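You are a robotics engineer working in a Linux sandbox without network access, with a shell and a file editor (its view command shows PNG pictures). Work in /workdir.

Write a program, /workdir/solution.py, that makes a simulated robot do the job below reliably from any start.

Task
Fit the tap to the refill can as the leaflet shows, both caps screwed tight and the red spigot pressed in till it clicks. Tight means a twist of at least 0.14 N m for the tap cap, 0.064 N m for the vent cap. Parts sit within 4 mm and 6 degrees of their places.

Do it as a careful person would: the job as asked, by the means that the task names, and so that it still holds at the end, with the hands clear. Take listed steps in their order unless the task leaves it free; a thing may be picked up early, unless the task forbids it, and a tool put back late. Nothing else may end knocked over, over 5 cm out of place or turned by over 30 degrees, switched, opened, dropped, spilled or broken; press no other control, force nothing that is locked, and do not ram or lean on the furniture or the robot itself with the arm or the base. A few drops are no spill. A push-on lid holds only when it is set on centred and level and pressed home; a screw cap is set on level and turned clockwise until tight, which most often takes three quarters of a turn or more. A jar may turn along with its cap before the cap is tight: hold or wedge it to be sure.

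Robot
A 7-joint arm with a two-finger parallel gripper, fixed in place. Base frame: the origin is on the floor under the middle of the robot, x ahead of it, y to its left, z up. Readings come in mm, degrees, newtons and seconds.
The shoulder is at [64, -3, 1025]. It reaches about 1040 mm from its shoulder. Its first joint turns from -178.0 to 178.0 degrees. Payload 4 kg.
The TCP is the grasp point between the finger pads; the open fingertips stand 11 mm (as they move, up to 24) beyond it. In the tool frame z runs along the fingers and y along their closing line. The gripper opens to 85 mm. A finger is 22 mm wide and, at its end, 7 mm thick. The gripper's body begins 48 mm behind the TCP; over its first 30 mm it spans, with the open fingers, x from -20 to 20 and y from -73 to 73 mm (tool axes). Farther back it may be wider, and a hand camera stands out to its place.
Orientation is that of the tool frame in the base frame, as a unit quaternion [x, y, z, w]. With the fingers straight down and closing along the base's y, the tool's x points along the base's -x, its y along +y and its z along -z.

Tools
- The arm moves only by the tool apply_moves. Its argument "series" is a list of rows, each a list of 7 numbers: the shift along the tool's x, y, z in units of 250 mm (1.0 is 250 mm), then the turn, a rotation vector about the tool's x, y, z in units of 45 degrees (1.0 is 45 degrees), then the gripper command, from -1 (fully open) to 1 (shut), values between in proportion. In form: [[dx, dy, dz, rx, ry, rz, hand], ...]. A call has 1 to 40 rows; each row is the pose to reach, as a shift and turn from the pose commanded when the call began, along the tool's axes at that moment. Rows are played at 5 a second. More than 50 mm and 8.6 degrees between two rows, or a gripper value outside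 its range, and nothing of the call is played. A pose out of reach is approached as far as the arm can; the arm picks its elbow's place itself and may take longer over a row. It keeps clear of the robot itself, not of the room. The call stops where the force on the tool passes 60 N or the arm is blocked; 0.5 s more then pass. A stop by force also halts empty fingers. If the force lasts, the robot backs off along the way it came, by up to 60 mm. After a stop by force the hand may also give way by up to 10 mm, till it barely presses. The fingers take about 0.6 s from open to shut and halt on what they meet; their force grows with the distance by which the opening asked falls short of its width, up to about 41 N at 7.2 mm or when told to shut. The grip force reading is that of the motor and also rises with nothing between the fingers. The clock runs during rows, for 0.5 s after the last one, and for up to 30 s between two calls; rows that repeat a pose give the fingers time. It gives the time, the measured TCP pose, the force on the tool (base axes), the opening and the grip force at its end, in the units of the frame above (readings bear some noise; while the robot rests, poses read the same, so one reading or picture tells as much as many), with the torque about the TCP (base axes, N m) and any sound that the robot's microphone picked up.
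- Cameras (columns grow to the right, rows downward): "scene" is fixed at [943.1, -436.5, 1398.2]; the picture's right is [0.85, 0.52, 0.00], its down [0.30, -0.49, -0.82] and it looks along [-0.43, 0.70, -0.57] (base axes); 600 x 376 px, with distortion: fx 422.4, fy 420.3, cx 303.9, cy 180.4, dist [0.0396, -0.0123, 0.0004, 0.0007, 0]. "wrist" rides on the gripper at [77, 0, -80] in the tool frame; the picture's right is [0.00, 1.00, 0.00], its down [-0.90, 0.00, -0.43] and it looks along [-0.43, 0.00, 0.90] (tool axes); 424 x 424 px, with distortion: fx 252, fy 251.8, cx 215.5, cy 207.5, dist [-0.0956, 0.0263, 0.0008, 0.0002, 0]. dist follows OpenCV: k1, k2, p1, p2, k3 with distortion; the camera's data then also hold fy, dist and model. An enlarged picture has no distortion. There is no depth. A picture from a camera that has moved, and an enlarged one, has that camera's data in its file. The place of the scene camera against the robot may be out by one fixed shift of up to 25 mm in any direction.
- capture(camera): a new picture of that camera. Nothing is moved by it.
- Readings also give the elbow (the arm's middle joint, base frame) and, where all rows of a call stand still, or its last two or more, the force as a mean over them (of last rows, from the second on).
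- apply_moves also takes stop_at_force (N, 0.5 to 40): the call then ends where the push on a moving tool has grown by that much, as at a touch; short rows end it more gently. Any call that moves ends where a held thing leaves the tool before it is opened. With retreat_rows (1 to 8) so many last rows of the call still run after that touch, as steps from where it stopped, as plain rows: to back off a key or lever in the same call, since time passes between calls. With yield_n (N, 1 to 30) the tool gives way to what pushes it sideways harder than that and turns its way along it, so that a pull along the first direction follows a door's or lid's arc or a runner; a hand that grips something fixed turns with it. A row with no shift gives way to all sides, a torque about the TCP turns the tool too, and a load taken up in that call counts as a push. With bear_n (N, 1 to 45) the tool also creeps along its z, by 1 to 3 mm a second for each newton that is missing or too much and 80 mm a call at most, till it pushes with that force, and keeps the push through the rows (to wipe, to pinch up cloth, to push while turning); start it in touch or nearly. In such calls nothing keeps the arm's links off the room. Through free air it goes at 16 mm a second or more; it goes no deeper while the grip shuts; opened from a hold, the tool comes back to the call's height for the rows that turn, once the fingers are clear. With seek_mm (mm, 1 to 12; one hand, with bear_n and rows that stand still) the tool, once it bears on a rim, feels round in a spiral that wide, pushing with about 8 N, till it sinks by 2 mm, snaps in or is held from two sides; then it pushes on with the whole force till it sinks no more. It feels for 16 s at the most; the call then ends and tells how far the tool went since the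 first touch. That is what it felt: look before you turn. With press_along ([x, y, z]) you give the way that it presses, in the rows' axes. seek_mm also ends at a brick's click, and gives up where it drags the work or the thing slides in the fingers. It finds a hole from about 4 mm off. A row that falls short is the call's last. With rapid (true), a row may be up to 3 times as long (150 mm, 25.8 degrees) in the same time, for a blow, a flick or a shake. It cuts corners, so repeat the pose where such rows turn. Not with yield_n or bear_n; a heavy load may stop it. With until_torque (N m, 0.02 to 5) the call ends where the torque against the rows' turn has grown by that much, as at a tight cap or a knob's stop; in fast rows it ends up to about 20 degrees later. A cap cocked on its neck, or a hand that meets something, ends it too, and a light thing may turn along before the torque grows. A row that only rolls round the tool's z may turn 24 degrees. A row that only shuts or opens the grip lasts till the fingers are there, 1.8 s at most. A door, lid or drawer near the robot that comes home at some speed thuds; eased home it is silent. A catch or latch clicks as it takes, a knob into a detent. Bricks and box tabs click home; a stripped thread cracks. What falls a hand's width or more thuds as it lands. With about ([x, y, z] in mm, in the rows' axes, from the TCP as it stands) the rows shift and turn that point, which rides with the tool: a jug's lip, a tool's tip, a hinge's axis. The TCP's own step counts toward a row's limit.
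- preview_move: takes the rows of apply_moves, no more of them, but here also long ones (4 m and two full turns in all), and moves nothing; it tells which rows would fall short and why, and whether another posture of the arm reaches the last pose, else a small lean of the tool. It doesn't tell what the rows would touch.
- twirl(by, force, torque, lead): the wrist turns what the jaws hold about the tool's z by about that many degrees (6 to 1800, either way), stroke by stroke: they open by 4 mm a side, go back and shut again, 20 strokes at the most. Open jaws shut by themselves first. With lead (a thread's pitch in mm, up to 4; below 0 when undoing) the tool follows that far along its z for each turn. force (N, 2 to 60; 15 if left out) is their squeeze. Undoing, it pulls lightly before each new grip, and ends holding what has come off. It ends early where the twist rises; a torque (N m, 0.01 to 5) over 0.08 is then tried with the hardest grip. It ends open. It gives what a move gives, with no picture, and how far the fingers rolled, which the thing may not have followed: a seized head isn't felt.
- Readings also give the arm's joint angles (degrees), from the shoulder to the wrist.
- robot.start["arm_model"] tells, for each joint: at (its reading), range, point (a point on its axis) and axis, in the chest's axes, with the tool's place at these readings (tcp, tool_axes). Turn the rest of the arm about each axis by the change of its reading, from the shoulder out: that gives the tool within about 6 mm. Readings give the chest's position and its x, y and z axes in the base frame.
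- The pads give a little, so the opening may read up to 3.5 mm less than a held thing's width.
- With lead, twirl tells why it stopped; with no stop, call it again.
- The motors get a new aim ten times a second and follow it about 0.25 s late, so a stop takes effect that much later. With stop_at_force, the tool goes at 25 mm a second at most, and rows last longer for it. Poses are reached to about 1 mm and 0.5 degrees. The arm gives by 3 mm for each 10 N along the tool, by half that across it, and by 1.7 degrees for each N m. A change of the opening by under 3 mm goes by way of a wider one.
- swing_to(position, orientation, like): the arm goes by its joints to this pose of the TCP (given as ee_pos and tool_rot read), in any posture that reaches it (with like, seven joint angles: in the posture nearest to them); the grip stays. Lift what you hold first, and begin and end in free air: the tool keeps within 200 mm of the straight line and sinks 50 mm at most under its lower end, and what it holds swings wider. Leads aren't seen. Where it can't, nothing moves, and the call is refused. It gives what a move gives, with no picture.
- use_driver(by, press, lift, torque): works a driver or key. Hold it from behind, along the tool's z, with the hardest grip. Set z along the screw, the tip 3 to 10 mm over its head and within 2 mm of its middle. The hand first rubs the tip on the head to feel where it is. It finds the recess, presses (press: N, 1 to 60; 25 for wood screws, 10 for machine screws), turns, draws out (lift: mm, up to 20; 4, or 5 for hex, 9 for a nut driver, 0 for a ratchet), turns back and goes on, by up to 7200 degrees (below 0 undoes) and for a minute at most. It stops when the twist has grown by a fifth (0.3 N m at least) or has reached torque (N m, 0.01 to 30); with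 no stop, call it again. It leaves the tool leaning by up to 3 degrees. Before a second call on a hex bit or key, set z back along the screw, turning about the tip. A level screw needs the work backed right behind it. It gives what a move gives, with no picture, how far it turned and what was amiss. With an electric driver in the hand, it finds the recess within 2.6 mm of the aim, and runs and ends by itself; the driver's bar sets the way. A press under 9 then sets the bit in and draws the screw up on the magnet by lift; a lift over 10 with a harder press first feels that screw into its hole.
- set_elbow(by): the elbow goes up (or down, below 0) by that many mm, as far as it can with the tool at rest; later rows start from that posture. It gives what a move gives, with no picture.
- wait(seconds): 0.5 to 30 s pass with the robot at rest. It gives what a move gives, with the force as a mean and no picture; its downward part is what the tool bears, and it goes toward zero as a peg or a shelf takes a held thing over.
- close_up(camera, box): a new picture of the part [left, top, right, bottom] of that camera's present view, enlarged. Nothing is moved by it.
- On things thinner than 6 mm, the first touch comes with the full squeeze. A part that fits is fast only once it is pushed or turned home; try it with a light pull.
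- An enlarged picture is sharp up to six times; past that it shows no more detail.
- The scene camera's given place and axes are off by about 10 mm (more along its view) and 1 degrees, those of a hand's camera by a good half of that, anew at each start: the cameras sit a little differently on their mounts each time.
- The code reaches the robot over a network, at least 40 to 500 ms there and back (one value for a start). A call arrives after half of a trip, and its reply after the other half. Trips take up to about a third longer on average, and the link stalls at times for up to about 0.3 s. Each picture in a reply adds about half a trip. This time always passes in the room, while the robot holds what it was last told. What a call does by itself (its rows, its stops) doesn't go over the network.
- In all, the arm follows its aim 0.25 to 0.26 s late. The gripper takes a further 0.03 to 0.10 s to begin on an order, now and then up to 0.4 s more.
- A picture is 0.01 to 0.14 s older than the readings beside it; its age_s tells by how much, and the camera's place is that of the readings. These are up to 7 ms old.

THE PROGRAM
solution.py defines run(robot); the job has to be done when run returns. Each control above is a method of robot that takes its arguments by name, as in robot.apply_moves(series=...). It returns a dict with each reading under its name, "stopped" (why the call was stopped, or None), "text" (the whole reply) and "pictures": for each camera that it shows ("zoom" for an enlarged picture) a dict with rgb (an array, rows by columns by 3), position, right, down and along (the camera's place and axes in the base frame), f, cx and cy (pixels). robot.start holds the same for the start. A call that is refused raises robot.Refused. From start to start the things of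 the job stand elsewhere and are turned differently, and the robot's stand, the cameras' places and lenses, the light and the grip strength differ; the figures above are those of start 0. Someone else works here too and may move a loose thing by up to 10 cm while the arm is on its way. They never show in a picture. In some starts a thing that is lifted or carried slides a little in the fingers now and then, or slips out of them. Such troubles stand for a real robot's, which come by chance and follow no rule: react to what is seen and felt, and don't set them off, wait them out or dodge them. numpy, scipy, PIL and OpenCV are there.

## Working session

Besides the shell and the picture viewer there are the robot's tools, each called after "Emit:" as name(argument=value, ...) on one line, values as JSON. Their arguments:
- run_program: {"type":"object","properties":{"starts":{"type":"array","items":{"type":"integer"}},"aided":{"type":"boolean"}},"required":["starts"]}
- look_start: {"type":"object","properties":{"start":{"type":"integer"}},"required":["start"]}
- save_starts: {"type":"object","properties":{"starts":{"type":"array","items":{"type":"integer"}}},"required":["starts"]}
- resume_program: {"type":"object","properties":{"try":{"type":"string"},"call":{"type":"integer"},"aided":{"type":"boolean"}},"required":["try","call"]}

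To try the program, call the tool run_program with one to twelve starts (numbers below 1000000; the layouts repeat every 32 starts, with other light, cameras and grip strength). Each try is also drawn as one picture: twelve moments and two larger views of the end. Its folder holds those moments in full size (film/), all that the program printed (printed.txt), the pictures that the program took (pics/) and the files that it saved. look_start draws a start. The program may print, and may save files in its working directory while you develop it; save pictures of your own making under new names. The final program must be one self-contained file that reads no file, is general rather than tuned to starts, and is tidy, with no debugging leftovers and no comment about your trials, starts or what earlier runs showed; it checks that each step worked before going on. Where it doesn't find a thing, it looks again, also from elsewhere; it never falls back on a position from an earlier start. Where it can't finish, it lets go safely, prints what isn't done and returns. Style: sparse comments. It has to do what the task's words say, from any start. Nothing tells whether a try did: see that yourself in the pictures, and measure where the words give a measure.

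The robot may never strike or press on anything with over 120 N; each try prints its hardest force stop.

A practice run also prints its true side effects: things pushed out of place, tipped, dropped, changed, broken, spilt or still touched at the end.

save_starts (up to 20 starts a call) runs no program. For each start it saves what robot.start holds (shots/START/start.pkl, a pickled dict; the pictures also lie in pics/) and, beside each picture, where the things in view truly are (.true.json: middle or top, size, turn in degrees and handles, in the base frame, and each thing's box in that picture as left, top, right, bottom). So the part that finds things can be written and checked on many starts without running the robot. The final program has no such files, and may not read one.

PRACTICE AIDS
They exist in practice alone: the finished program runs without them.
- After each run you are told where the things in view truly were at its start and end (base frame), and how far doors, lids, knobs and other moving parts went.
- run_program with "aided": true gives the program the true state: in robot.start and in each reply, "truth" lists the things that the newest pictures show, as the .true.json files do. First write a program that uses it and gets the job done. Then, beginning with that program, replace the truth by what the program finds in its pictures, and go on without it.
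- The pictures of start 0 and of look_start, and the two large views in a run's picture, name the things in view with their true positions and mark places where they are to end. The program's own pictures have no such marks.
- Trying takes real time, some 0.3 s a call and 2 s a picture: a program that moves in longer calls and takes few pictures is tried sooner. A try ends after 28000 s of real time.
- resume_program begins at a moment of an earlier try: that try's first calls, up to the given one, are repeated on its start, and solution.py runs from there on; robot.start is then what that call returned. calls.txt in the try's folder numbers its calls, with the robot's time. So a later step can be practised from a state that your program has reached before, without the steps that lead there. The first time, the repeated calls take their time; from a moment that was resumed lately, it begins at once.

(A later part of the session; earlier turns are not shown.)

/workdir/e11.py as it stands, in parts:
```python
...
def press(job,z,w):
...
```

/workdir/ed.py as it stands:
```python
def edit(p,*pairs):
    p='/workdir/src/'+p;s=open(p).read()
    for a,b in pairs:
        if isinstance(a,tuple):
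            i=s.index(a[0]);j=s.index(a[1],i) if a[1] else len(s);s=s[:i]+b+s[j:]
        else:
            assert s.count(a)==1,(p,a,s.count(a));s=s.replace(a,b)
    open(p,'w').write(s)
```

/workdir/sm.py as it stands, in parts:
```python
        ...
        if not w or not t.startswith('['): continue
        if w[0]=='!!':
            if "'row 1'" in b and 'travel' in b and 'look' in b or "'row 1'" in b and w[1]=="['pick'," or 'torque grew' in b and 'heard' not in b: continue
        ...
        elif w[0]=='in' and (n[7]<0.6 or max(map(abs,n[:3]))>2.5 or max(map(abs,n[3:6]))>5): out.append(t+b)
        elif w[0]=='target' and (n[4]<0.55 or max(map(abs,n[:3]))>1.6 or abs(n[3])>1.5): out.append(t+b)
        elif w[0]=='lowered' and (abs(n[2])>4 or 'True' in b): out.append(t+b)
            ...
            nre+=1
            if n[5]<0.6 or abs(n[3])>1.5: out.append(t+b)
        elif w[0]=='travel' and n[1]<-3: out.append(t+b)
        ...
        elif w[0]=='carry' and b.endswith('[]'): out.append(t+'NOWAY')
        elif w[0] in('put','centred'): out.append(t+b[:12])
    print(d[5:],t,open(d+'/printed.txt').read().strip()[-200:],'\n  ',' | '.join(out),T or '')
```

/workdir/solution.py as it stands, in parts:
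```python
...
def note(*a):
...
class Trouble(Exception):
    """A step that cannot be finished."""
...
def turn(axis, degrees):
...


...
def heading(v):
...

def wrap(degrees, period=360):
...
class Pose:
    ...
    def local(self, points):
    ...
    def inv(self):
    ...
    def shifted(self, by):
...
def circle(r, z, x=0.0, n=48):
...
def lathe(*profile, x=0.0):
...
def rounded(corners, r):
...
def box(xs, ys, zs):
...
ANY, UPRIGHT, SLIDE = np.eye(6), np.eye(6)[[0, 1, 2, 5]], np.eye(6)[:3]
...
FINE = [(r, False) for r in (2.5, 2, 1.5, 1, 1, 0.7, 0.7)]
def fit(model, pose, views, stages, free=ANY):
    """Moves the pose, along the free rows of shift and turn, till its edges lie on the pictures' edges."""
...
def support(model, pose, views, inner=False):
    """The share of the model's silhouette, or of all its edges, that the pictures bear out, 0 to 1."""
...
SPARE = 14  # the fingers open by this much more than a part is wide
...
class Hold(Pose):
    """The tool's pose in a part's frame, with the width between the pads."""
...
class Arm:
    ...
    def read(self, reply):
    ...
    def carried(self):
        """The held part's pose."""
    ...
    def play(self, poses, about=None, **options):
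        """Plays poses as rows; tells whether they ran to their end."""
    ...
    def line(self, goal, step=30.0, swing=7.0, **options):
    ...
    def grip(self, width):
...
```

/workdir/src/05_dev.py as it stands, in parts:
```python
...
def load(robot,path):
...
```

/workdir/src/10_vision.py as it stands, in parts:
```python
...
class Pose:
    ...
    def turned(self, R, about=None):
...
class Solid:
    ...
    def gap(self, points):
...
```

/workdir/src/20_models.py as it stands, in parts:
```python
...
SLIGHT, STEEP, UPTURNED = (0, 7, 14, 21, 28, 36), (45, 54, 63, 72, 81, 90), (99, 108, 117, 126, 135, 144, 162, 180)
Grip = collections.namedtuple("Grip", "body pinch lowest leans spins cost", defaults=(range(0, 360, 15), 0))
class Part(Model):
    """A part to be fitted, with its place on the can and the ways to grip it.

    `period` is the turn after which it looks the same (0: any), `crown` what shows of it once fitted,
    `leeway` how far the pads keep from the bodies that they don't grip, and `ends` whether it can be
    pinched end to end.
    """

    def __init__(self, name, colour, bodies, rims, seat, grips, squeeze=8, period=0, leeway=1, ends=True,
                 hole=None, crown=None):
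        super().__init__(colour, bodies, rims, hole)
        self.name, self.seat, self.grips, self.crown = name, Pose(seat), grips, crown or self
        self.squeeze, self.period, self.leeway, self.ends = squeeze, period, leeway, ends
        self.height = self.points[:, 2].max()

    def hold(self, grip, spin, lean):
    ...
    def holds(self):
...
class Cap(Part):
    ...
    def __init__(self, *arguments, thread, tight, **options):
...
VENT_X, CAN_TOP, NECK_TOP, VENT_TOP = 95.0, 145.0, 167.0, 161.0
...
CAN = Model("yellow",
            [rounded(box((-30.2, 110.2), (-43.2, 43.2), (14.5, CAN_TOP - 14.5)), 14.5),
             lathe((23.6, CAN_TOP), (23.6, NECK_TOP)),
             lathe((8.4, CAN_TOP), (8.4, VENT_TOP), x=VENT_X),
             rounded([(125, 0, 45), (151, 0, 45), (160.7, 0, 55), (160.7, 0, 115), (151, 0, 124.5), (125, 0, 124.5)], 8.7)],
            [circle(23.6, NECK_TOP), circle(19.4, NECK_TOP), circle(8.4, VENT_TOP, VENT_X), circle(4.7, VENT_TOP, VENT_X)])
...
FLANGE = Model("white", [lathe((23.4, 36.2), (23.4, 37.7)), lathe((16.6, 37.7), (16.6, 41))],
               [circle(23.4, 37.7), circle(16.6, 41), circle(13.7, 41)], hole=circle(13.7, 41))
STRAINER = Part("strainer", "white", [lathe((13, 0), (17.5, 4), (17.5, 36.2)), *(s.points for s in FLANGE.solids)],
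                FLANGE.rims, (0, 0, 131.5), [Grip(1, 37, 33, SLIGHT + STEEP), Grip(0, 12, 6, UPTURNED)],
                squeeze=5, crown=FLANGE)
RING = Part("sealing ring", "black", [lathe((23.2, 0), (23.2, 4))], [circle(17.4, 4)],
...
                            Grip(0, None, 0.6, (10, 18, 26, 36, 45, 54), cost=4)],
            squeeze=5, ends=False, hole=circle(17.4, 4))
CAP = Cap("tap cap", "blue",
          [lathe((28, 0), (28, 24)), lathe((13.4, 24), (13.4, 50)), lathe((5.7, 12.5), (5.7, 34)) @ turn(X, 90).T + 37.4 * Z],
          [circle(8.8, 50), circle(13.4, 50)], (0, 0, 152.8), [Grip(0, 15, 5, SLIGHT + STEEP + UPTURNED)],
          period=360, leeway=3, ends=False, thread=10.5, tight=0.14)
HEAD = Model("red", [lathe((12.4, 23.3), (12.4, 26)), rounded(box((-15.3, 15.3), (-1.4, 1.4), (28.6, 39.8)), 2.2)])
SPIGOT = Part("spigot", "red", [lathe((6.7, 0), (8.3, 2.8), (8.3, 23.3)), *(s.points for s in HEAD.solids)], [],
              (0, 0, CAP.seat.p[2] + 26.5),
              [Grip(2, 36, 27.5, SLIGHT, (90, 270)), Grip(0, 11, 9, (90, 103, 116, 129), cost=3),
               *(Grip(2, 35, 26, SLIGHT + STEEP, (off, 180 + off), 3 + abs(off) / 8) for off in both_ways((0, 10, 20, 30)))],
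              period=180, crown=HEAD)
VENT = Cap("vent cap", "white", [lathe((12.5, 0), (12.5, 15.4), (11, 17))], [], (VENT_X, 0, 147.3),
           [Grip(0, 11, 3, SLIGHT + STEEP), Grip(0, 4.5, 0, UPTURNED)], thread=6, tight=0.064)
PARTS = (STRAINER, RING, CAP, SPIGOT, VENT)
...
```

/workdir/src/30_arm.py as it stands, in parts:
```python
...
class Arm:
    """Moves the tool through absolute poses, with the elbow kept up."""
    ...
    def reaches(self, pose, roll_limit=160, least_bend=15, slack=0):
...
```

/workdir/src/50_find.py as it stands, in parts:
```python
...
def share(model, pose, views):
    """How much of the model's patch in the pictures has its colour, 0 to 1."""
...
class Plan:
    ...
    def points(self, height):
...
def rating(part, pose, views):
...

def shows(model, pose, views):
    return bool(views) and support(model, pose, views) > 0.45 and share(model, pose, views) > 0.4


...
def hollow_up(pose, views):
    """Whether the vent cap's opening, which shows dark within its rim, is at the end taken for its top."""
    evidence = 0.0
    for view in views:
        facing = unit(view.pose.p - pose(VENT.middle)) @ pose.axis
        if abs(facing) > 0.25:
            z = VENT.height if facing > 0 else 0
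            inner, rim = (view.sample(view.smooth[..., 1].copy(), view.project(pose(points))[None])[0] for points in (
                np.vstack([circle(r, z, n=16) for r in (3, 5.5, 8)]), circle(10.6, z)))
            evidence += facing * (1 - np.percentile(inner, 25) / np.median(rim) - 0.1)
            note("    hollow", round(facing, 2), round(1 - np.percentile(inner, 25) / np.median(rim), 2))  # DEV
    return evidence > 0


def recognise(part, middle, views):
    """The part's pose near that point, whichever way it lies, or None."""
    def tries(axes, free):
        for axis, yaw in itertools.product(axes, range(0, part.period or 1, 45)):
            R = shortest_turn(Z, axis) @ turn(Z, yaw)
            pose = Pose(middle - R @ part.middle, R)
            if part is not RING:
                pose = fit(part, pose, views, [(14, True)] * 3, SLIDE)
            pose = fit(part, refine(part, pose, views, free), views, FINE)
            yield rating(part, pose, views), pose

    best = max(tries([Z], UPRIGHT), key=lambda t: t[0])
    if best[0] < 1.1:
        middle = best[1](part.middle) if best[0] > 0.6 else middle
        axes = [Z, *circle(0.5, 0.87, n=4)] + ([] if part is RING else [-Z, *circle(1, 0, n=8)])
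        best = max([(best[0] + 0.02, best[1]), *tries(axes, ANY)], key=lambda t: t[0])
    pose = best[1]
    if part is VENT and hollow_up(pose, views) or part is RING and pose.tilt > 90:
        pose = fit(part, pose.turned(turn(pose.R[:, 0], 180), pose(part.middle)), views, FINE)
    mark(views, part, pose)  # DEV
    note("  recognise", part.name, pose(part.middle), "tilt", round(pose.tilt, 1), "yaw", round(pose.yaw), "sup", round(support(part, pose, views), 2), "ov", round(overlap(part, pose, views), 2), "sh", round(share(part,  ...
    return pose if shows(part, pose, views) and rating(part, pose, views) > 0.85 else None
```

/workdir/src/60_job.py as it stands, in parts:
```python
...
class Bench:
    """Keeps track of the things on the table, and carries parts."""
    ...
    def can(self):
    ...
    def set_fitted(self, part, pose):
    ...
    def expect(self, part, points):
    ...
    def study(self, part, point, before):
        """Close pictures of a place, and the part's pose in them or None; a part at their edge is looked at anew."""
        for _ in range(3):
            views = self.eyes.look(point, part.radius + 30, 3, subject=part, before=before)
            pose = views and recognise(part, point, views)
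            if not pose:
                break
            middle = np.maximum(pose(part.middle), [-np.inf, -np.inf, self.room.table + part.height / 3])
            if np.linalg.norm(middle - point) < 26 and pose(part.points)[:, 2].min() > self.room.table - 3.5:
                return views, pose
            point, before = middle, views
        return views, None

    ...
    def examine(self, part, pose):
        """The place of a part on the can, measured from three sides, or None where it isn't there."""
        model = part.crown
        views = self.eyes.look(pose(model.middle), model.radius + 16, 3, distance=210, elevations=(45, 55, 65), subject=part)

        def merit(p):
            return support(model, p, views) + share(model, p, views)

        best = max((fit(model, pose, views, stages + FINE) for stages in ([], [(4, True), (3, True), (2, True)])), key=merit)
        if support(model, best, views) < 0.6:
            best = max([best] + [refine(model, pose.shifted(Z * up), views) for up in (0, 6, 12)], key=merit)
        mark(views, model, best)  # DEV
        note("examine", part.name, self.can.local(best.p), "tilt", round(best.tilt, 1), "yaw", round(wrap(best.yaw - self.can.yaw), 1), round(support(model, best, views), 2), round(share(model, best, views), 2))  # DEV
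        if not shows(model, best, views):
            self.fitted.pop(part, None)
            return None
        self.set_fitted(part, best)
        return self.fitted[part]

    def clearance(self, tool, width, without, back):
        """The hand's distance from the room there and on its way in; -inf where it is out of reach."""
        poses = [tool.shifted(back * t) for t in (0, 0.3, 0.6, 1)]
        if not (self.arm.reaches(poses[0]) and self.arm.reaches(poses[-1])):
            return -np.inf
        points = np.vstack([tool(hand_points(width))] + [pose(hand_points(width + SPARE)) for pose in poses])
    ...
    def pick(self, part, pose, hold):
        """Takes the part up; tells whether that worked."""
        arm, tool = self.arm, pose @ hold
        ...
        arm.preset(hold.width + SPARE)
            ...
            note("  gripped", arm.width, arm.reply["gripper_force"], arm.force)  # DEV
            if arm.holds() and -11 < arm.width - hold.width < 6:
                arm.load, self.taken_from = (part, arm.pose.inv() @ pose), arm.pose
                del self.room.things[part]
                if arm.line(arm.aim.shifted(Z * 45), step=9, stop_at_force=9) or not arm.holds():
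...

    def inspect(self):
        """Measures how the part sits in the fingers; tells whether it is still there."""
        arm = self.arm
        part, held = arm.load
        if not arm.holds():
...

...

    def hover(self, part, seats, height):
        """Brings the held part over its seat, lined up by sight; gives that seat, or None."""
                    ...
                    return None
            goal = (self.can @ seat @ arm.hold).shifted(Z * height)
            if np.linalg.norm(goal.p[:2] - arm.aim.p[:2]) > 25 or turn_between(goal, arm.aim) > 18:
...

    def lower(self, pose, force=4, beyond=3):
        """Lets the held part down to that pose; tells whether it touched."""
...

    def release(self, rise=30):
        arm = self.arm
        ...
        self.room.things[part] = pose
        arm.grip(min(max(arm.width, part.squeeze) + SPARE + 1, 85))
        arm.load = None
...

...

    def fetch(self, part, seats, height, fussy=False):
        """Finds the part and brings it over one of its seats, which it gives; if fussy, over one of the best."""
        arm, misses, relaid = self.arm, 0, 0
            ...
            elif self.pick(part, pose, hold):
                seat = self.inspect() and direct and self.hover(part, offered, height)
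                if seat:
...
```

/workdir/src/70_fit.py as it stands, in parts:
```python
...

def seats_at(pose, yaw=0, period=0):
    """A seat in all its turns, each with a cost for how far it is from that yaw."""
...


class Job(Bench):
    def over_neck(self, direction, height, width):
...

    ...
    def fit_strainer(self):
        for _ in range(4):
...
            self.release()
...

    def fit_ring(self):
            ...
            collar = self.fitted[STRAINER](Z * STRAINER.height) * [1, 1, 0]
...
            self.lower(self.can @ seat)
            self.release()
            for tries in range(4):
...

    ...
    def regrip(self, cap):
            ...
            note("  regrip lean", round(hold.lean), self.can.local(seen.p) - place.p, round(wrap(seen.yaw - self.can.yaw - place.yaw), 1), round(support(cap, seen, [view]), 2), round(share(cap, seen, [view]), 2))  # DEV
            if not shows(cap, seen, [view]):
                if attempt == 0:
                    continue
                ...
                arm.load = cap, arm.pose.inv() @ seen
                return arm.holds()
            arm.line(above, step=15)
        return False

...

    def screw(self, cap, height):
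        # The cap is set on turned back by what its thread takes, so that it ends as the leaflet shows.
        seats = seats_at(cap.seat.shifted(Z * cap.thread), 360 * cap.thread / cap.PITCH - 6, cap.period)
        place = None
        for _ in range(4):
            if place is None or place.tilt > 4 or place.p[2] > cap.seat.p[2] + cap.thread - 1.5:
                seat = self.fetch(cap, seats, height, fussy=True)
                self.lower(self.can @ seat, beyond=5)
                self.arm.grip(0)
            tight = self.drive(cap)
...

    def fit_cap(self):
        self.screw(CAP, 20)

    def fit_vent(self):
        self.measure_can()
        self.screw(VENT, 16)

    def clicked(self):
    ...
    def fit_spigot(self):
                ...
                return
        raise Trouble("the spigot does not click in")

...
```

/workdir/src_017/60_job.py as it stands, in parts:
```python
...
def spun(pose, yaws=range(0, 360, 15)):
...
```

```bash
cd /workdir && cp -r src src_026 && python3 - <<'E'
from ed import edit
edit('20_models.py',
('''[lathe((28, 0), (28, 24)), lathe((13.4, 24), (13.4, 50)), lathe((5.7, 12.5), (5.7, 34)) @ turn(X, 90).T + 37.4 * Z],
          [circle(8.8, 50), circle(13.4, 50)], (0, 0, 152.8), [Grip(0, 15, 5, SLIGHT + STEEP + UPTURNED)],
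''','''[lathe((27.9, 0), (28.6, 1.3), (28.6, 22.2), (28.3, 24.3)), lathe((13.4, 24), (13.4, 50)),
           lathe((6.3, 12.5), (5.4, 34.3)) @ turn(X, 90).T + 37.4 * Z],
          [circle(8.8, 50), circle(13.4, 50)], (0, 0, 152.8), 20, 2.5, [Grip(0, 15, 5, SLIGHT + STEEP + UPTURNED)],
'''),
('''rounded([(125, 0, 45), (151, 0, 45), (160.7, 0, 55), (160.7, 0, 115), (151, 0, 124.5), (125, 0, 124.5)], 8.7)],''',
 '''rounded([(125, 0, 41.5), (151, 0, 41.5), (160.4, 0, 51), (160.4, 0, 116), (151, 0, 125.7), (125, 0, 125.7)], 8.7)],'''),
('box((-30.2, 110.2), (-43.2, 43.2), (14.5, CAN_TOP - 14.5)), 14.5)','box((-29.8, 109.6), (-42.6, 42.6), (16, CAN_TOP - 15)), 15.1)'),
('''[lathe((13, 0), (17.5, 4), (17.5, 36.2)), *(s.points for s in FLANGE.solids)],
                FLANGE.rims, (0, 0, 131.5), [Grip''','''[lathe((13.5, 0), (17.5, 4), (18, 36.2)), *(s.points for s in FLANGE.solids)],
                FLANGE.rims, (0, 0, 131.5), 46, 15, [Grip'''),
('''            (0, 0, 169.3), [Grip(0, 3.5, -1.5, SLIGHT), Grip(0, 3.5, 0.7, (0, 4), cost=2),
                            Grip(0, None, 0.6, (10, 18, 26, 36, 45, 54), cost=4)],''','''            (0, 0, 169.3), 12, 6,
            [Grip(0, 3.5, -1.5, SLIGHT), Grip(0, 3.5, 0.7, (0, 4), cost=2), Grip(0, None, 0.6, (10, 18, 26, 36, 45, 54), cost=4)],'''),
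('(0, 0, CAP.seat.p[2] + 26.5),','(0, 0, CAP.seat.p[2] + 26.5), 18, 5,'),
('period=180, crown=HEAD)','squeeze=45, period=180, crown=HEAD)'),
('[], (VENT_X, 0, 147.3),','[], (VENT_X, 0, 147.3), 16, 2.5,'),
('''    `period` is the turn after which it looks the same (0: any), `crown` what shows of it once fitted,
    `leeway` how far the pads keep from the bodies that they don't grip, and `ends` whether it can be
    pinched end to end.
''','''    It is lined up `lift` over where it is set, and counts as set within `slack` of that. `period` is the
    turn after which it looks the same (0: any), `crown` what shows of it once fitted, `leeway` how far
    the pads keep from the bodies that they don't grip, and `ends` whether it can be pinched end to end.
'''),
('''    def __init__(self, name, colour, bodies, rims, seat, grips, squeeze=8, period=0, leeway=1, ends=True,
                 hole=None, crown=None):''','''    def __init__(self, name, colour, bodies, rims, seat, lift, slack, grips, squeeze=8, period=0, leeway=1,
                 ends=True, hole=None, crown=None):'''),
('''        self.height = self.points[:, 2].max()
''','''        self.lift, self.slack, self.height = lift, slack, self.points[:, 2].max()
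'''))
edit('50_find.py',
('''def shows(model, pose, views):
    return bool(views) and support(model, pose, views) > 0.45 and share(model, pose, views) > 0.4
''','''def shows(model, pose, views, least=0.45):
    edges, colour = support(model, pose, views), share(model, pose, views)
    return edges > least and colour > 0.4 or edges > 0.8 and colour > 0.12
'''),
('''            evidence += facing * (1 - np.percentile(inner, 25) / np.median(rim) - 0.1)
            note("    hollow", round(facing, 2), round(1 - np.percentile(inner, 25) / np.median(rim), 2))  # DEV
''','''            evidence += facing * (0.9 - (np.percentile(inner, 25) + 1) / (np.median(rim) + 1))
'''),
('''def recognise(part, middle, views):
    """The part's pose near that point, whichever way it lies, or None."""
''','''def recognise(part, middle, views, table):
    """The part's pose near that point and over the table, whichever way it lies, or None."""
'''),
('''            yield rating(part, pose, views), pose
''','''            yield rating(part, pose, views) - 0.3 * (pose(part.points)[:, 2].min() < table - 3.5), pose
'''),
('if best[0] < 1.1:','if best[0] < 1.2:'),
('return pose if shows(part, pose, views) and rating(part, pose, views) > 0.85 else None','return pose if shows(part, pose, views) and best[0] > 0.85 else None'))
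edit('60_job.py',
('recognise(part, point, views)','recognise(part, point, views, self.room.table)'),
('''        if not shows(model, best, views):
            self.fitted.pop(part, None)
            return None
        self.set_fitted(part, best)
''','''        self.fitted.pop(part, None)
        if not shows(model, best, views, 0.72):
            best = self.study(part, pose(part.middle), views)[1]
        if not best:
            return None
        self.expect(part, [best(part.middle)])
        if best.tilt > 25 or np.linalg.norm((self.can.local(best.p) - part.seat.p)[:2]) > 9:
            return None
        self.set_fitted(part, best)
'''),
('''            if arm.holds() and -11 < arm.width - hold.width < 6:
                arm.load, self.taken_from = (part, arm.pose.inv() @ pose), arm.pose
''','''            if part is SPIGOT and 6 < arm.width < 11 and hold.lean <= 90 and abs(hold.R[2, 1]) < 0.5:
                # A slanting wing rolls up flat between the pads.
                pose, hold = pose @ Pose(R=turn(Z, wrap(heading(hold.R[:, 1]) - 90, 180))), Hold(hold.p, hold.R, 8)
            if arm.holds() and -11 < arm.width - hold.width < 6:
                arm.load, self.taken_from = (part, arm.pose.inv() @ pose), arm.pose
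'''),
('''    def hover(self, part, seats, height):''','''    def hover(self, part, seats):'''),
('shifted(Z * height)','shifted(Z * part.lift)'),
('''    def release(self, rise=30):''','''    def press(self, force, **options):
        arm = self.arm
        arm.play([arm.aim] * 6, bear_n=force, press_along=(-Z @ arm.aim.R).tolist(), **options)
        note("  press", force, options, self.can.local(arm.carried.p), arm.force, arm.heard, arm.reply["text"][:400] if options else "")  # DEV

    def deliver(self, part, seats):
        """Sets the held part on one of its seats, feeling for the way in where it meets a rim; gives that seat, or None."""
        def short():
            return self.can.local(arm.carried.p)[2] - seat.p[2] > part.slack

        arm = self.arm
        for _ in range(3):
            seat = self.hover(part, seats)
            if not seat:
                break
            self.lower(self.can @ seat, beyond=3 if part is RING else 5)
            if arm.holds() and short() and part is not RING:
                self.press(8, seek_mm=4)
            if not arm.holds():
                break
            if not short():
                return seat
            arm.line(arm.aim.shifted(Z * 12))
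        return None

    def release(self, rise=30):'''),
('arm.grip(min(max(arm.width, part.squeeze) + SPARE + 1, 85))','arm.grip(min(arm.width + SPARE + 1, 85))'),
('''    def fetch(self, part, seats, height, fussy=False):
        """Finds the part and brings it over one of its seats, which it gives; if fussy, over one of the best."""''','''    def fetch(self, part, seats, fussy=False):
        """Finds the part and sets it on one of its seats, which it gives; if fussy, on one of the best."""'''),
('self.hover(part, offered, height)','self.deliver(part, offered)'))
edit('70_fit.py',
(('''def seats_at(''','''class Job(Bench):'''),'''def seats_at(pose, period=0):
    """A seat in all its turns, each with a cost for how far that turn shows."""
    return {seat: period and min(abs(wrap(seat.yaw - pose.yaw, period)) / 5, 12) for seat in spun(pose)}


'''),
('self.lower(self.can @ self.fetch(STRAINER, seats_at(STRAINER.seat), 46))','self.fetch(STRAINER, seats_at(STRAINER.seat))'),
('''            seat = self.fetch(RING, seats_at(RING.seat.shifted(collar)), 12)
            self.lower(self.can @ seat)
''','''            seat = self.fetch(RING, seats_at(RING.seat.shifted(collar)))
'''),
('''            if not shows(cap, seen, [view]):
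''','''            check = fit(cap, seen, [view], FINE, SLIDE[:2])
            note("   check", check.p - seen.p, round(support(cap, check, [view]), 2))  # DEV
            if not (shows(cap, check, [view], 0.75) and np.linalg.norm(check.p - (self.can @ place).p) < 5):
'''),
('''                return arm.holds()
            arm.line(above, step=15)''','''                return arm.holds() and -3.6 < arm.width - hold.width < 1.6
            arm.line(above, step=15)'''),
('''    def screw(self, cap, height):
        # The cap is set on turned back by what its thread takes, so that it ends as the leaflet shows.
        seats = seats_at(cap.seat.shifted(Z * cap.thread), 360 * cap.thread / cap.PITCH - 6, cap.period)
''','''    def screw(self, cap):
        # The cap is set on turned back by what its thread takes, so that it ends as the leaflet shows.
        seats = seats_at(cap.seat @ Pose(Z * cap.thread, turn(Z, 360 * cap.thread / cap.PITCH)), cap.period)
'''),
('''                seat = self.fetch(cap, seats, height, fussy=True)
                self.lower(self.can @ seat, beyond=5)
''','''                self.fetch(cap, seats, fussy=True)
'''),
('self.screw(CAP, 20)','self.screw(CAP)'),('self.screw(VENT, 16)','self.screw(VENT)'),
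(('''        arm = self.arm
        for tries in range(5):''','''        raise Trouble("the spigot does not click in")'''),'''        arm, fast = self.arm, False
        for tries in range(5):
            cap = self.fitted[CAP]
            home = Pose(cap(SPIGOT.seat.p - CAP.seat.p), turn(Z, cap.yaw))
            seats = seats_at(home.shifted(14 * Z), SPIGOT.period)
            arm.heard = ""
            seat = self.fetch(SPIGOT, seats)
            # With its wing well across, it is left standing loosely in the bore and taken anew.
            if seats[seat] < 4 or tries:
                self.lower(self.can @ seat.shifted(-14 * Z))
                for force in (15, 25, 35):
                    if arm.holds() and not fast:
                        self.press(force)
                        fast = self.clicked()
                if arm.holds() and not fast:
                    light_pull = float(np.clip(arm.force[2] + 4, 4, 40))
                    fast = not arm.line(arm.aim.shifted(Z * 14), step=1, stop_at_force=light_pull)
            self.release()
            place = self.examine(SPIGOT, self.can @ seat.shifted(-14 * Z))
            if (fast or self.clicked()) and place and place.tilt < 4 and np.linalg.norm(place.p - home.p) < 2:
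                return
            fast = False
'''))
E
sed -i 's/def seats(part): .*/def seats(part): return seats_at(part.seat@Pose(Z*getattr(part,"thread",0),turn(Z,36*(part is CAP))),part.period)/' t11.py t13.py
./build.sh; python3 -c "import ast;ast.parse(open('/workdir/solution.py').read())"; sed -n '/def regrip/,/def can_turned/p' src/70_fit.py
```

```text
    def regrip(self, cap):
        """Lets go of a cap on its neck and takes it anew; tells whether that worked."""
        arm = self.arm
        self.let_go(cap)
        for attempt in range(2):
            if attempt:
                self.measure_can()
                if not self.examine(cap, self.room.things[cap]):
                    return False
            place = self.fitted[cap]
            if np.linalg.norm((place.p - cap.seat.p)[:2]) > 5 or place.tilt > 15:
                return False
            place = Pose([*cap.seat.p[:2], place.p[2]], turn(Z, place.yaw))
            hold = self.turning_hold(cap, place)
            if hold is None:
                raise Trouble(f"the hand cannot turn the {cap.name}")
            above = (self.can @ place @ hold).shifted(Z * (cap.height + 8))
            arm.preset(hold.width + SPARE)
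            arm.travel(above)
            arm.settle(above)
            can = self.sight(CAN)
            if can and np.linalg.norm(can(place.p) - self.can(place.p)) < 4:
                self.set_can(can)
            elif attempt == 0:
                continue
            view = self.eyes.snap((self.can @ place)(cap.middle), cap.radius + 14)
            seen = refine(cap, self.can @ place, [view], UPRIGHT[[2, 3]])
            mark([view], cap, seen)  # DEV
            note("  regrip lean", round(hold.lean), self.can.local(seen.p) - place.p, round(wrap(seen.yaw - self.can.yaw - place.yaw), 1), round(support(cap, seen, [view]), 2), round(share(cap, seen, [view]), 2))  # DEV
            check = fit(cap, seen, [view], FINE, SLIDE[:2])
            note("   check", check.p - seen.p, round(support(cap, check, [view]), 2))  # DEV
            if not (shows(cap, check, [view], 0.75) and np.linalg.norm(check.p - (self.can @ place).p) < 5):
                if attempt == 0:
                    continue
                seen = self.can @ place
            tool = Pose(seen.p, self.can.R @ place.R) @ hold
            arm.settle(Pose([*tool.p[:2], arm.aim.p[2] - 3], tool.R))
            if arm.line(tool, step=8, stop_at_force=6) or arm.pose.p[2] - tool.p[2] < 3:
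                arm.grip(0)
                del self.fitted[cap], self.room.things[cap]
                arm.load = cap, arm.pose.inv() @ seen
                return arm.holds() and -3.6 < arm.width - hold.width < 1.6
            arm.line(above, step=15)
        return False

    def can_turned(self):
```

```bash
cd /workdir && python3 - <<'E'
from ed import edit
edit('70_fit.py',
('''            if np.linalg.norm((place.p - cap.seat.p)[:2]) > 5 or place.tilt > 15:''','''            off = place.p - cap.seat.p
            if np.linalg.norm(off[:2]) > 5 or off[2] > cap.thread + 4.5 or place.tilt > 15:'''))
E
grep -B8 -A14 "in hand.*-11.25" runs/025_start3/notes.txt | grep -v "travel" | cut -c1-150 | sed 's/  */ /g'; python3 vm.py 25:3 'inspect|pick' 5 300 140 260
```

```text
[199] recognise sealing ring [568.52 74.79 763.1 ] tilt 1.6 yaw 0 sup 0.85 ov 0.7 sh 0.97
[199] holds 267 2.5
[199] pick sealing ring lean 0 w 46 tool lean 2 roll 122
[207] hover [-0.3 0.79 0. ] 1.0 0.98
[211] gripped 44.9 16.9 [-0.08 0.03 0.28]
[214] in hand [0.22 0.58 0.22] [-1.08 -3.15 0.69] 0.76 0.81 0.95 44.9
[214] carry 6 [(31, 65), (32, 45), (43, 49), (49, 60), (32, 72), (31, 52)]
[229] in hand [ -0.07 -0.14 -11.25] [ 0.58 -0.07 2.01] 0.93 0.86 0.94 44.8
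[229] target [-0.21 -0.31 0. ] -0.3 0.9 0.87
[236] lowered [ 0.38 -0.56 12.93] 0.6 [0.2 0.2 0. ] False
[252] examine sealing ring [ -0.65 0.85 168.77] tilt 0.1 yaw 16.3 0.77 0.96
[271] recognise tap cap [495.65 166.95 763.71] tilt 0.2 yaw 138 sup 0.8 ov 0.83 sh 0.85
[271] holds 98 1.7
[271] pick tap cap lean 0 w 56 tool lean 0 roll -107
[296] hover [-0.35 -0.69 0. ] 0.8 0.97
```

View /workdir/v/m.png

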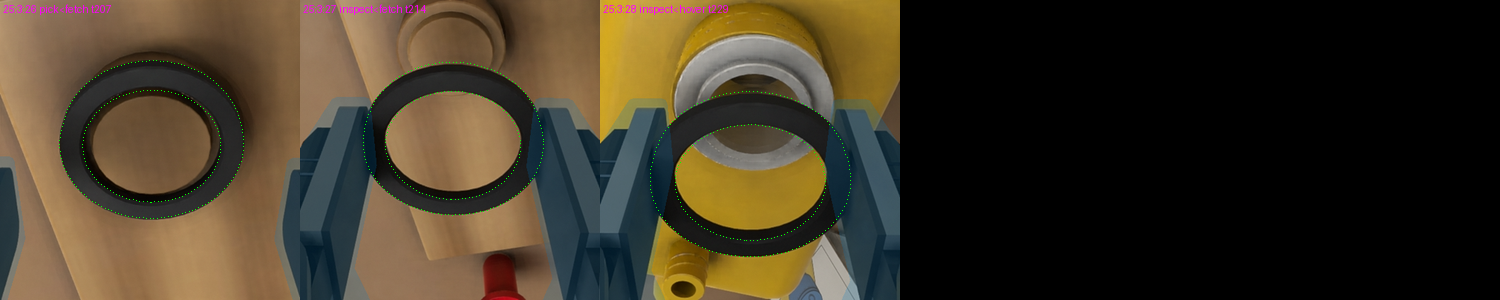

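```bash
cd /workdir && sed -i 's/(0, 0, 169.3), 12, 6,/(0, 0, 169.3), 12, 16,/' src/20_models.py && cat > e17.py <<'E'
# dev: injected drops and mis-aimed insertions
_follow,_lower,_fetch=Arm.follow,Bench.lower,Bench.fetch
_S={}
def follow(self,poses):
    part=self.load and self.load[0]
    if part in _S['drop'] and _sys._getframe(1).f_code.co_name=='carry':
        _S['drop'].remove(part);job=_S['job'];rng=_S['rng']
        P=np.array([q(self.load[1].p) for q in poses]);ok=np.flatnonzero((P[:,2]<job.room.table+_S['high'])&(P[:,:2]@job.edge[:2]+job.edge[2]<0))
        k=rng.choice(ok) if len(ok) else 0
        self.play(poses[:k+1])
        if part is not RING:
            for a in rng.permutation([55,-55,45,-45,35,-35]):
                q=self.aim.turned(turn(self.aim.R[:,1],a),self.carried(part.middle)).shifted(Z*15)
                if self.reaches(q) and job.room.gap(q(self.points()))>5: self.line(q);break
        note('!! INJECTED DROP',part.name,self.carried.p,round(self.carried.tilt))
        c=self.command;self.grip(85);self.line(self.aim.shifted(Z*25));self.command=c;self.play([self.aim]*3)
        return False
    return _follow(self,poses)
def lower(self,pose,**o):
    part=self.arm.load[0]
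    if part in _S['miss'] and _sys._getframe(1).f_code.co_name=='deliver':
        _S['miss'].remove(part);pose=pose.shifted(turn(Z,_S['rng'].uniform(0,360))@[3.0,0,0]);note('!! INJECTED MISS',part.name)
    return _lower(self,pose,**o)
def fetch(self,part,seats,**o):
    if part is SPIGOT and _S.pop('across',0): seats={s:c for s,c in seats.items() if c>10};note('!! INJECTED ACROSS')
    return _fetch(self,part,seats,**o)
Arm.follow,Bench.lower,Bench.fetch=follow,lower,fetch
_init=Job.__init__
def init(self,robot):
    _init(self,robot);rng=np.random.default_rng(int(abs(sum(robot.start['ee_pos']))*10+abs(robot.start['pictures']['wrist']['f'])*100))
    _S.update(job=self,rng=rng,drop=[p for p,c in zip(PARTS,DROP) if rng.random()<c],miss=[p for p in (CAP,SPIGOT,VENT) if rng.random()<MISS],across=rng.random()<ACROSS,high=HIGH)
Job.__init__=init
DROP,MISS,ACROSS,HIGH=(.3,.5,.4,.8,.6),.9,.5,110
E
cat build.sh; cat e17.py src/90_run.py > /tmp/r17.py; ./build.sh /tmp/r17.py
```

```text
#!/bin/bash
cd /workdir; cat src/05_dev.py src/[1-8]*.py ${1:-src/90_run.py} > solution.py; python3 -m py_compile solution.py
```

Emit:
run_program(starts=[38,41,44,33])

```text
start 38: the program ran to its end; ended at 1348 s after 583 calls; force stops 0; side effects: ct vent on the floor; picture: runs/027_start38/film.png
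truly, at the start (base frame, mm): refill can middle [494.0, 482.0, 823.0], turned -9.0 degrees; strainer cup middle [820.0, 188.0, 761.0], turned -69.0 degrees; sealing ring middle [639.0, 274.0, 764.0], turned -45.0 degrees; tap cap middle [687.0, 407.0, 772.0], turned 71.0 degrees; tap spigot middle [622.0, 197.0, 761.0], turned -11.0 degrees; vent cap middle [733.0, 165.0, 752.0], turned -135.0 degrees; soap bar middle [103.0, 711.0, 751.0], turned -41.0 degrees
truly, at the end (base frame, mm): refill can middle [495.0, 483.0, 823.0], turned -10.0 degrees; tap cap middle [431.0, 490.0, 918.0], turned 6.0 degrees; tap spigot middle [431.0, 494.0, 941.0], turned -174.0 degrees; vent cap middle [652.0, -87.0, 8.0], turned -99.0 degrees; soap bar middle [103.0, 711.0, 751.0], turned -41.0 degrees
Stopped: the vent cap was not found. Not done: the vent cap screwed tight.

start 41: the program ran to its end; ended at 557 s after 237 calls; force stops 0; side effects: none; picture: runs/027_start41/film.png
truly, at the start (base frame, mm): refill can middle [392.0, 498.0, 823.0], turned -32.0 degrees; strainer cup middle [712.0, 146.0, 761.0], turned 73.0 degrees; sealing ring middle [532.0, 238.0, 764.0], turned -45.0 degrees; tap cap middle [529.0, 389.0, 765.0], turned -64.0 degrees; tap spigot middle [636.0, 334.0, 771.0], turned 4.0 degrees; vent cap middle [493.0, 186.0, 748.0], turned -129.0 degrees
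truly, at the end (base frame, mm): refill can middle [392.0, 498.0, 823.0], turned -32.0 degrees; strainer cup middle [337.0, 532.0, 892.0], turned 130.0 degrees; sealing ring middle [501.0, 375.0, 765.0], turned 16.0 degrees; tap cap middle [529.0, 389.0, 765.0], turned -65.0 degrees; tap spigot middle [636.0, 334.0, 771.0], turned 4.0 degrees; vent cap middle [493.0, 186.0, 748.0], turned -129.0 degrees
Stopped: the sealing ring was not found. Not done: the sealing ring on the strainer; the tap cap screwed tight; the spigot pressed in; the vent cap screwed tight.

start 44: the program ran to its end; ended at 847 s after 397 calls; force stops 0; side effects: none; picture: runs/027_start44/film.png
truly, at the start (base frame, mm): refill can middle [322.0, 441.0, 823.0], turned 165.0 degrees; strainer cup middle [413.0, 265.0, 761.0], turned 89.0 degrees; sealing ring middle [550.0, 137.0, 764.0], turned -40.0 degrees; tap cap middle [512.0, 319.0, 765.0], turned 66.0 degrees; tap spigot middle [482.0, 113.0, 761.0], turned -70.0 degrees; vent cap middle [638.0, 288.0, 753.0], turned 100.0 degrees; tap parts board middle [621.0, 157.0, 758.0], turned -40.0 degrees; rinsed bottle middle [783.0, -51.0, 764.0], turned -45.0 degrees
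truly, at the end (base frame, mm): refill can middle [321.0, 442.0, 823.0], turned 164.0 degrees; tap cap middle [386.0, 427.0, 918.0], turned 152.0 degrees; tap spigot middle [384.0, 424.0, 941.0], turned -86.0 degrees; vent cap middle [293.0, 450.0, 896.0], turned 90.0 degrees; tap parts board middle [621.0, 157.0, 758.0], turned -40.0 degrees; rinsed bottle middle [783.0, -51.0, 764.0], turned -45.0 degrees
The tap is fitted.

start 33: the program ran to its end; ended at 1083 s after 531 calls; force stops 0; side effects: none; picture: runs/027_start33/film.png
truly, at the start (base frame, mm): refill can middle [482.0, 478.0, 823.0], turned 58.0 degrees; strainer cup middle [604.0, 383.0, 761.0], turned 1.0 degrees; sealing ring middle [667.0, 171.0, 764.0], turned -45.0 degrees; tap cap middle [574.0, 287.0, 765.0], turned -122.0 degrees; tap spigot middle [774.0, 122.0, 771.0], turned -16.0 degrees; vent cap middle [493.0, 306.0, 748.0], turned 108.0 degrees
truly, at the end (base frame, mm): refill can middle [482.0, 476.0, 823.0], turned 59.0 degrees; tap cap middle [451.0, 419.0, 918.0], turned 66.0 degrees; tap spigot middle [448.0, 420.0, 941.0], turned 7.0 degrees; vent cap middle [498.0, 501.0, 896.0], turned -42.0 degrees
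The tap is fitted.
```

```bash
cd /workdir && sed -i "s/elif w\[0\] in('put','centred')/elif w[0]=='press' and 'seek' in b: out.append(t+'seek '+b[b.find('['):][:22])\n        elif w[0]=='check' and n[3]<0.8: out.append(t+b)\n        elif w[0]=='gripped' and part=='spigot' and n[0]>9: out.append(t+b[:18])\n        elif w[0] in('put','centred')/; s/        if w\[0\]=='!!':/        if w[0]=='pick': part=w[1]\n        if w[0]=='!!':/; s/if n\[5\]<0.6 or abs(n\[3\])>1.5: out.append(t+b)/if abs(n[3])>2.5: out.append(t+b)/; s/max(map(abs,n\[:3\]))>1.6 or abs(n\[3\])>1.5/max(map(abs,n[:3]))>3 or abs(n[3])>2/" sm.py; python3 sm.py 27 | cut -c1-2300; grep -h "seek" runs/027_start44/notes.txt | cut -c1-600 | head -3
```

```text
027_start33 [1074] The tap is fitted. 
   [96] INJECTED DROP strainer [601.35 398.62 812.74] 54 | [127]rec strainer tilt 81.1 sup 0.87 ov 0.94 | [127]pick strainer 72/17 | [147]NOWAY | [159]in hand [-1.43 0.48 2.77] [ 0.48 1.06 -0.44] 0.93 0.9 0.74 45.1 | [167]lowered [ 0.49 -0.24 30.54] 0.5 [-0.1 -0.7 0.3] False | [171] [press, deliver] row 6: the held thing left the tool{the tool went since the first touch: [0.4, 0.1, -14.3] | [171]seek [ 0.32 -1.91 142.15] [ | [221]lowered [ 0.72 0.22 30.54] 0.0 [ 0.3 -0.6 -0.3] False | [226] [press, deliver] row 6: it sank and bears again, or is held from two sides{the tool went since the first to | [226]seek [ -7.48 -2.13 134.14]  | [242]ex stra -3.1,-1.4,130.9 t1 | [255]centred 46.5 | [268]ex stra -1.4,-0.2,130.4 t0 | [279]centred 46.6 | [292]ex stra -0.7,0.3,130.5 t0 | [348]ex seal -0.2,0.1,168.5 t2 | [356]centred 46.8 | [375]ex seal 1.0,-0.3,168.2 t0 | [415] INJECTED DROP tap cap [564.21 292.71 791.33] 35 | [482] INJECTED MISS tap cap | [486]lowered [0.33 0.04 7.88] 0.5 [ 0.4 -0.4 -0.4] False | [493] [press, deliver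] row 6: it sank and bears again, or is held from two sides{the tool went since the first to | [493]seek [ -0.82 -1.45 160.68]  | [515]regrip lean 0 [0. 0. 2.51] 5.4 1.0 0.91 | TURNED 745 T[0.23, 0.26, 0.36, 0.35] regrips 3 | [628]can [447.42 420.78 740.11] 58.83 sup [0.85, 0.6, 0.98] | [640]ex tap -0.3,-0.1,152.3 t0 y8 | [640] INJECTED ACROSS | [655]pick spigot 7/7 | [681] INJECTED DROP spigot [720.83 237.33 798.96] 34 | [716]rec spigot tilt 79.6 sup 0.8 ov 0.95 | [716]pick spigot 54/26 | [745]gripped 36.9 20.5  | [766] INJECTED MISS spigot | [769]lowered [-0.42 0.59 8.74] 1.4 [-1. 0.1 0.2] False | [773] [press, deliver] row 6: it sank and bears again, or is held from two sides{the tool went since the first to | [773]seek [ 0.19 -0.1 179.68] [- | [790]ex spig -0.3,-0.6,178.9 t0 y-52 | [816]pick vent 7/7 | [840] INJECTED DROP vent cap [510.02 312.56 858.16] 39 | [842] [grip, follow] {heard: thud} | [872]rec vent tilt 88.2 sup 0.88 ov 0.94 | [872]pick vent 72/16 | [902]in hand [ 1.46 -0.42 -0.81] [-0.77 5.27 -0.5 ] 0.96 0.96 0.38 24.7 | [904] INJECTED MISS vent cap | [907]lowered [ 0.2 -0.39 8.12] 1.5 [-0.1 0.1 1.2] False | [912] [press, deliver] row 6: it sank and bears again, or is held from two sides{the tool went since the first to | [912]seek
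027_start38 [1338] Stopped: the vent cap was not found. Not done: the vent cap screwed tight. 
   [77]pick strainer 14/14 | [87]hover [ 0.18 -0.36 0. ] 0.0 0.0 | [101]rec strainer tilt 77.7 sup 0.04 ov 0.0 | [135]pick strainer 7/7 | [158] INJECTED DROP strainer [609.93 377.09 827.42] 55 | [191]rec strainer tilt 80.8 sup 0.89 ov 0.87 | [191]pick strainer 63/18 | [209]hover [-0.35 -0.27 0. ] 0.94 0.43 | [216]NOWAY | [234]lowered [ 0.76 -0.93 10.12] 0.5 [-0.2 0.3 -0.3] False | [253]ex stra -0.5,-0.7,130.9 t0 | [267]pick sealing 0/4 | [280]in hand [ 0.23 -1.55 -0.61] [ 9.58 -3.92 -0.84] 1.0 0.86 0.97 46.6 | [285] INJECTED DROP sealing ring [621.08 342.21 788.86] 5 | [317]rec sealing tilt 13.8 sup 0.88 ov 0.58 | [317]pick sealing 14/0 | [336] [follow, follow] row 7: the held thing left the tool | [408]ex seal -0.7,-0.9,168.5 t1 | [422]rec tap tilt 13.4 sup 0.99 ov 0.97 | [422]pick tap 7/18 | [478] INJECTED MISS tap cap | [481]lowered [0. 0.05 9.21] 0.1 [ 0.3 0.2 -0.1] False | [490] [press, deliver] row 6: it sank and bears again, or is held from two sides{the tool went since the first to | [490]seek [ -0.52 0.57 162.09] [ | TURNED 749 T[0.53, 0.73] regrips 3 | [642]ex tap -0.3,-0.0,152.2 t0 y16 | [642] INJECTED ACROSS | [682] INJECTED DROP spigot [585.18 348.66 804.68] 0 | [711]rec spigot tilt 80.5 sup 0.88 ov 0.96 | [711]pick spigot 90/10 | [745]gripped 17.1 30.4  | [747]put down [57 | [776]rec spigot tilt 79.7 sup 0.93 ov 0.97 | [776]pick spigot 72/8 | [814]in hand [ 1.2 -1.45 -6.64] [ 1.08 -17.46 4.77] 0.69 0.71 0.91 7.7 | [827]in hand [ 4.39 -0.05 -3.15] [ 1.47 13.92 -3.45] 0.84 0.81 0.91 7.7 | [835]in hand [1.09 0.05 3.75] [ 0.26 12.67 -0.05] 0.75 0.78 0.91 7.7 | [838] INJECTED MISS spigot | [842]lowered [-0.06 1.25 7.95] 1.6 [-0.3 -0.4 0. ] False | [845] [press, deliver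] row 6: it sank and bears again, or is held from two sides{the tool went since the first to | [845]seek [ 0.76 -2.91 186.04] [ | [862]ex spig -0.2,-0.2,180.7 t0 y112 | [888]lowered [ 0.32 0.05 -3.84] 0.7 [-1. 0.8 0.7] True | [890] [line, lower] row 4: {heard: snap} | [906]ex spig 0.1,0.1,179.3 t1 y-164 | [933]rec vent tilt 89.0 sup 0.89 ov 0.93 | [933]pick vent 90/1 | [950]in hand [-1.97 -0.04 2.63] [ 0.4 -2.64 1.68] 0.98 0.98 0.95 24.9 | [950]put down [54 | [956] INJECTED DROP vent cap [723.35 201.01 809.13] 52 | [959] [line, follow] {heard: thud, thud} | [985]rec vent tilt 49.4 sup 0.
027_start41 [544] Stopped: the sealing ring was not found. Not done: the sealing ring on the strainer; the tap cap screwed tight; the spigot pressed in; the vent cap screwed tight. 
   [82]hover [0.25 1.49 0. ] 0.06 0.03 | [97]rec strainer tilt 95.7 sup 0.17 ov 0.46 | [186]ex stra 0.3,-0.3,131.5 t0 | [222] INJECTED DROP sealing ring [493.43 381.24 823.27] 1 | [252]rec sealing tilt 34.4 sup 0.39 ov 0.33 | [270]rec sealing tilt 32.7 sup 0.02 ov 0.09 | [285]rec sealing tilt 41.7 sup 0.17 ov 0.06 | [312]rec sealing tilt 29.1 sup 0.42 ov 0.22 | [333]rec sealing tilt 9.2 sup 0.25 ov 0.12 | [351]rec sealing tilt 8.1 sup 0.17 ov 0.2 | [396]rec sealing tilt 2.1 sup 0.27 ov 0.04 | [406]rec sealing tilt 29.8 sup 0.32 ov 0.01 | [452]rec sealing tilt 11.8 sup 0.25 ov 0.07 | [463]rec sealing tilt 8.1 sup 0.22 ov 0.0 | [515]rec sealing tilt 50.8 sup 0.42 ov 0.32 | [529]rec sealing tilt 87.2 sup 0.39 ov 0.17 | [544]rec sealing tilt 60.4 sup 0.46 ov 0.29 
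027_start44 [846] The tap is fitted. 
   [97]lowered [0.08 0.16 4.08] 0.2 [-0.2 -0.1 0.9] False | [110]ex stra -0.1,-0.6,131.3 t1 | [142]in hand [1.07 1.1 0.08] [-7.34 -2.63 -0.54] 0.99 0.92 0.97 46.7 | [151] [follow, follow] row 28: the held thing left the tool{heard: thud} | [178]rec sealing tilt 0.6 sup 0.67 ov 0.59 | [178]pick sealing 10/10 | [207]lowered [ 0.05 -1.26 -2.23] 0.2 [-0.4 -0.9 1.4] True | [220]ex seal 0.3,-0.5,168.6 t0 | [248]hover [ 0.08 -0.48 0. ] 0.05 0.05 | [315] INJECTED MISS tap cap | [319]lowered [-0.93 0.09 8.59] 1.4 [ 0.6 -0.9 -0.3] False | [326] [press, deliver] row 6: it sank and bears again, or is held from two sides{the tool went since the first to | [326]seek [ -0.47 0.64 162. ] [- | TURNED 752 T[0.17, 0.22, 0.33, 0.57] regrips 3 | [482]ex tap -0.5,-0.2,152.4 t0 y-12 | [482] INJECTED ACROSS | [529] INJECTED MISS spigot | [532]lowered [-0.38 0.34 8.86] 0.9 [-0.2 -0.5 0.9] False | [537] [press, deliver] row 6: it sank and bears again, or is held from two sides{the tool went since the first to | [537]seek [ 0.06 -0.01 179.28] [ | [549]ex spig -0.2,0.2,180.0 t0 y-71 | [582]rec vent tilt 30.3 sup 0.8 ov 0.94 | [582]pick vent 28/15 | [613] INJECTED DROP vent cap [501.85 451.63 861.84] 49 | [615] [grip, follow] {heard: thud} | [686] INJECTED MISS vent cap | TURNED 460 T[0.13, 0.32, 0.41, 0.3, 0.22, 0.2, 0.17, 0.26, 0.3] regrips 2 | [794]can [382.72 424.6 739.81] 164.46 sup [0.48, 0.98, 0.96] | [836]ex vent 94.0,-0.1,146.8 t1 
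[326]   press 8 {'seek_mm': 4} [ -0.47   0.64 162.  ] [-0.16 -0.29  6.66] thud time: 326.3
[537]   press 8 {'seek_mm': 4} [  0.06  -0.01 179.28] [-1.24 -0.05  4.27] snap time: 536.7
```

```bash
cd /workdir && grep -E "candidate seal|recognise seal" runs/027_start41/notes.txt | cut -c1-120 | sed 's/  */ /g' | head -24; python3 vm.py 27:41 'views_round|study|views_by' 6 250 225 315
```

```text
[32] candidate sealing ring 0.86 [532.73 239.74 763.38]
[32] candidate sealing ring 0.32 [525.23 407.24 753.38]
[32] candidate sealing ring 0.26 [722.73 144.74 743.38]
[201] recognise sealing ring [532.64 238.44 763.84] tilt 1.2 yaw -4 sup 0.96 ov 0.72 sh 0.97
[238] candidate sealing ring 0.38 [515.18 395.08 753.32]
[238] candidate sealing ring 0.28 [375.18 632.58 753.32]
[238] candidate sealing ring 0.26 [395.18 752.58 753.32]
[252] recognise sealing ring [511.52 400.06 760.25] tilt 34.4 yaw 4 sup 0.39 ov 0.33 sh 0.71
[270] recognise sealing ring [376.35 631.42 755.96] tilt 32.7 yaw 2 sup 0.02 ov 0.09 sh 0.12
[285] recognise sealing ring [393.07 752.99 762.11] tilt 41.7 yaw 10 sup 0.17 ov 0.06 sh 0.06
[300] candidate sealing ring 0.38 [525.18 407.58 753.32]
[300] candidate sealing ring 0.32 [462.68 455.08 763.32]
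[300] candidate sealing ring 0.24 [612.68 680.08 753.32]
[312] recognise sealing ring [526.34 404.92 749.62] tilt 29.1 yaw -3 sup 0.42 ov 0.22 sh 0.44
[333] recognise sealing ring [464.69 460.61 758.09] tilt 9.2 yaw 3 sup 0.25 ov 0.12 sh 0.15
[351] recognise sealing ring [613.49 680.33 752.82] tilt 8.1 yaw -6 sup 0.17 ov 0.2 sh 0.31
[384] candidate sealing ring 0.36 [525.18 407.58 753.32]
[384] candidate sealing ring 0.3 [870.18 10.08 743.32]
[384] candidate sealing ring 0.29 [820.18 52.58 753.32]
[396] recognise sealing ring [867.97 12.31 748.09] tilt 2.1 yaw 8 sup 0.27 ov 0.04 sh 0.04
[406] recognise sealing ring [819.63 52.63 753.33] tilt 29.8 yaw -4 sup 0.32 ov 0.01 sh 0.01
[437] candidate sealing ring 0.3 [517.68 395.08 763.32]
[437] candidate sealing ring 0.24 [ 972.68 -139.92 743.32]
[437] candidate sealing ring 0.23 [860.18 10.08 763.32]
```

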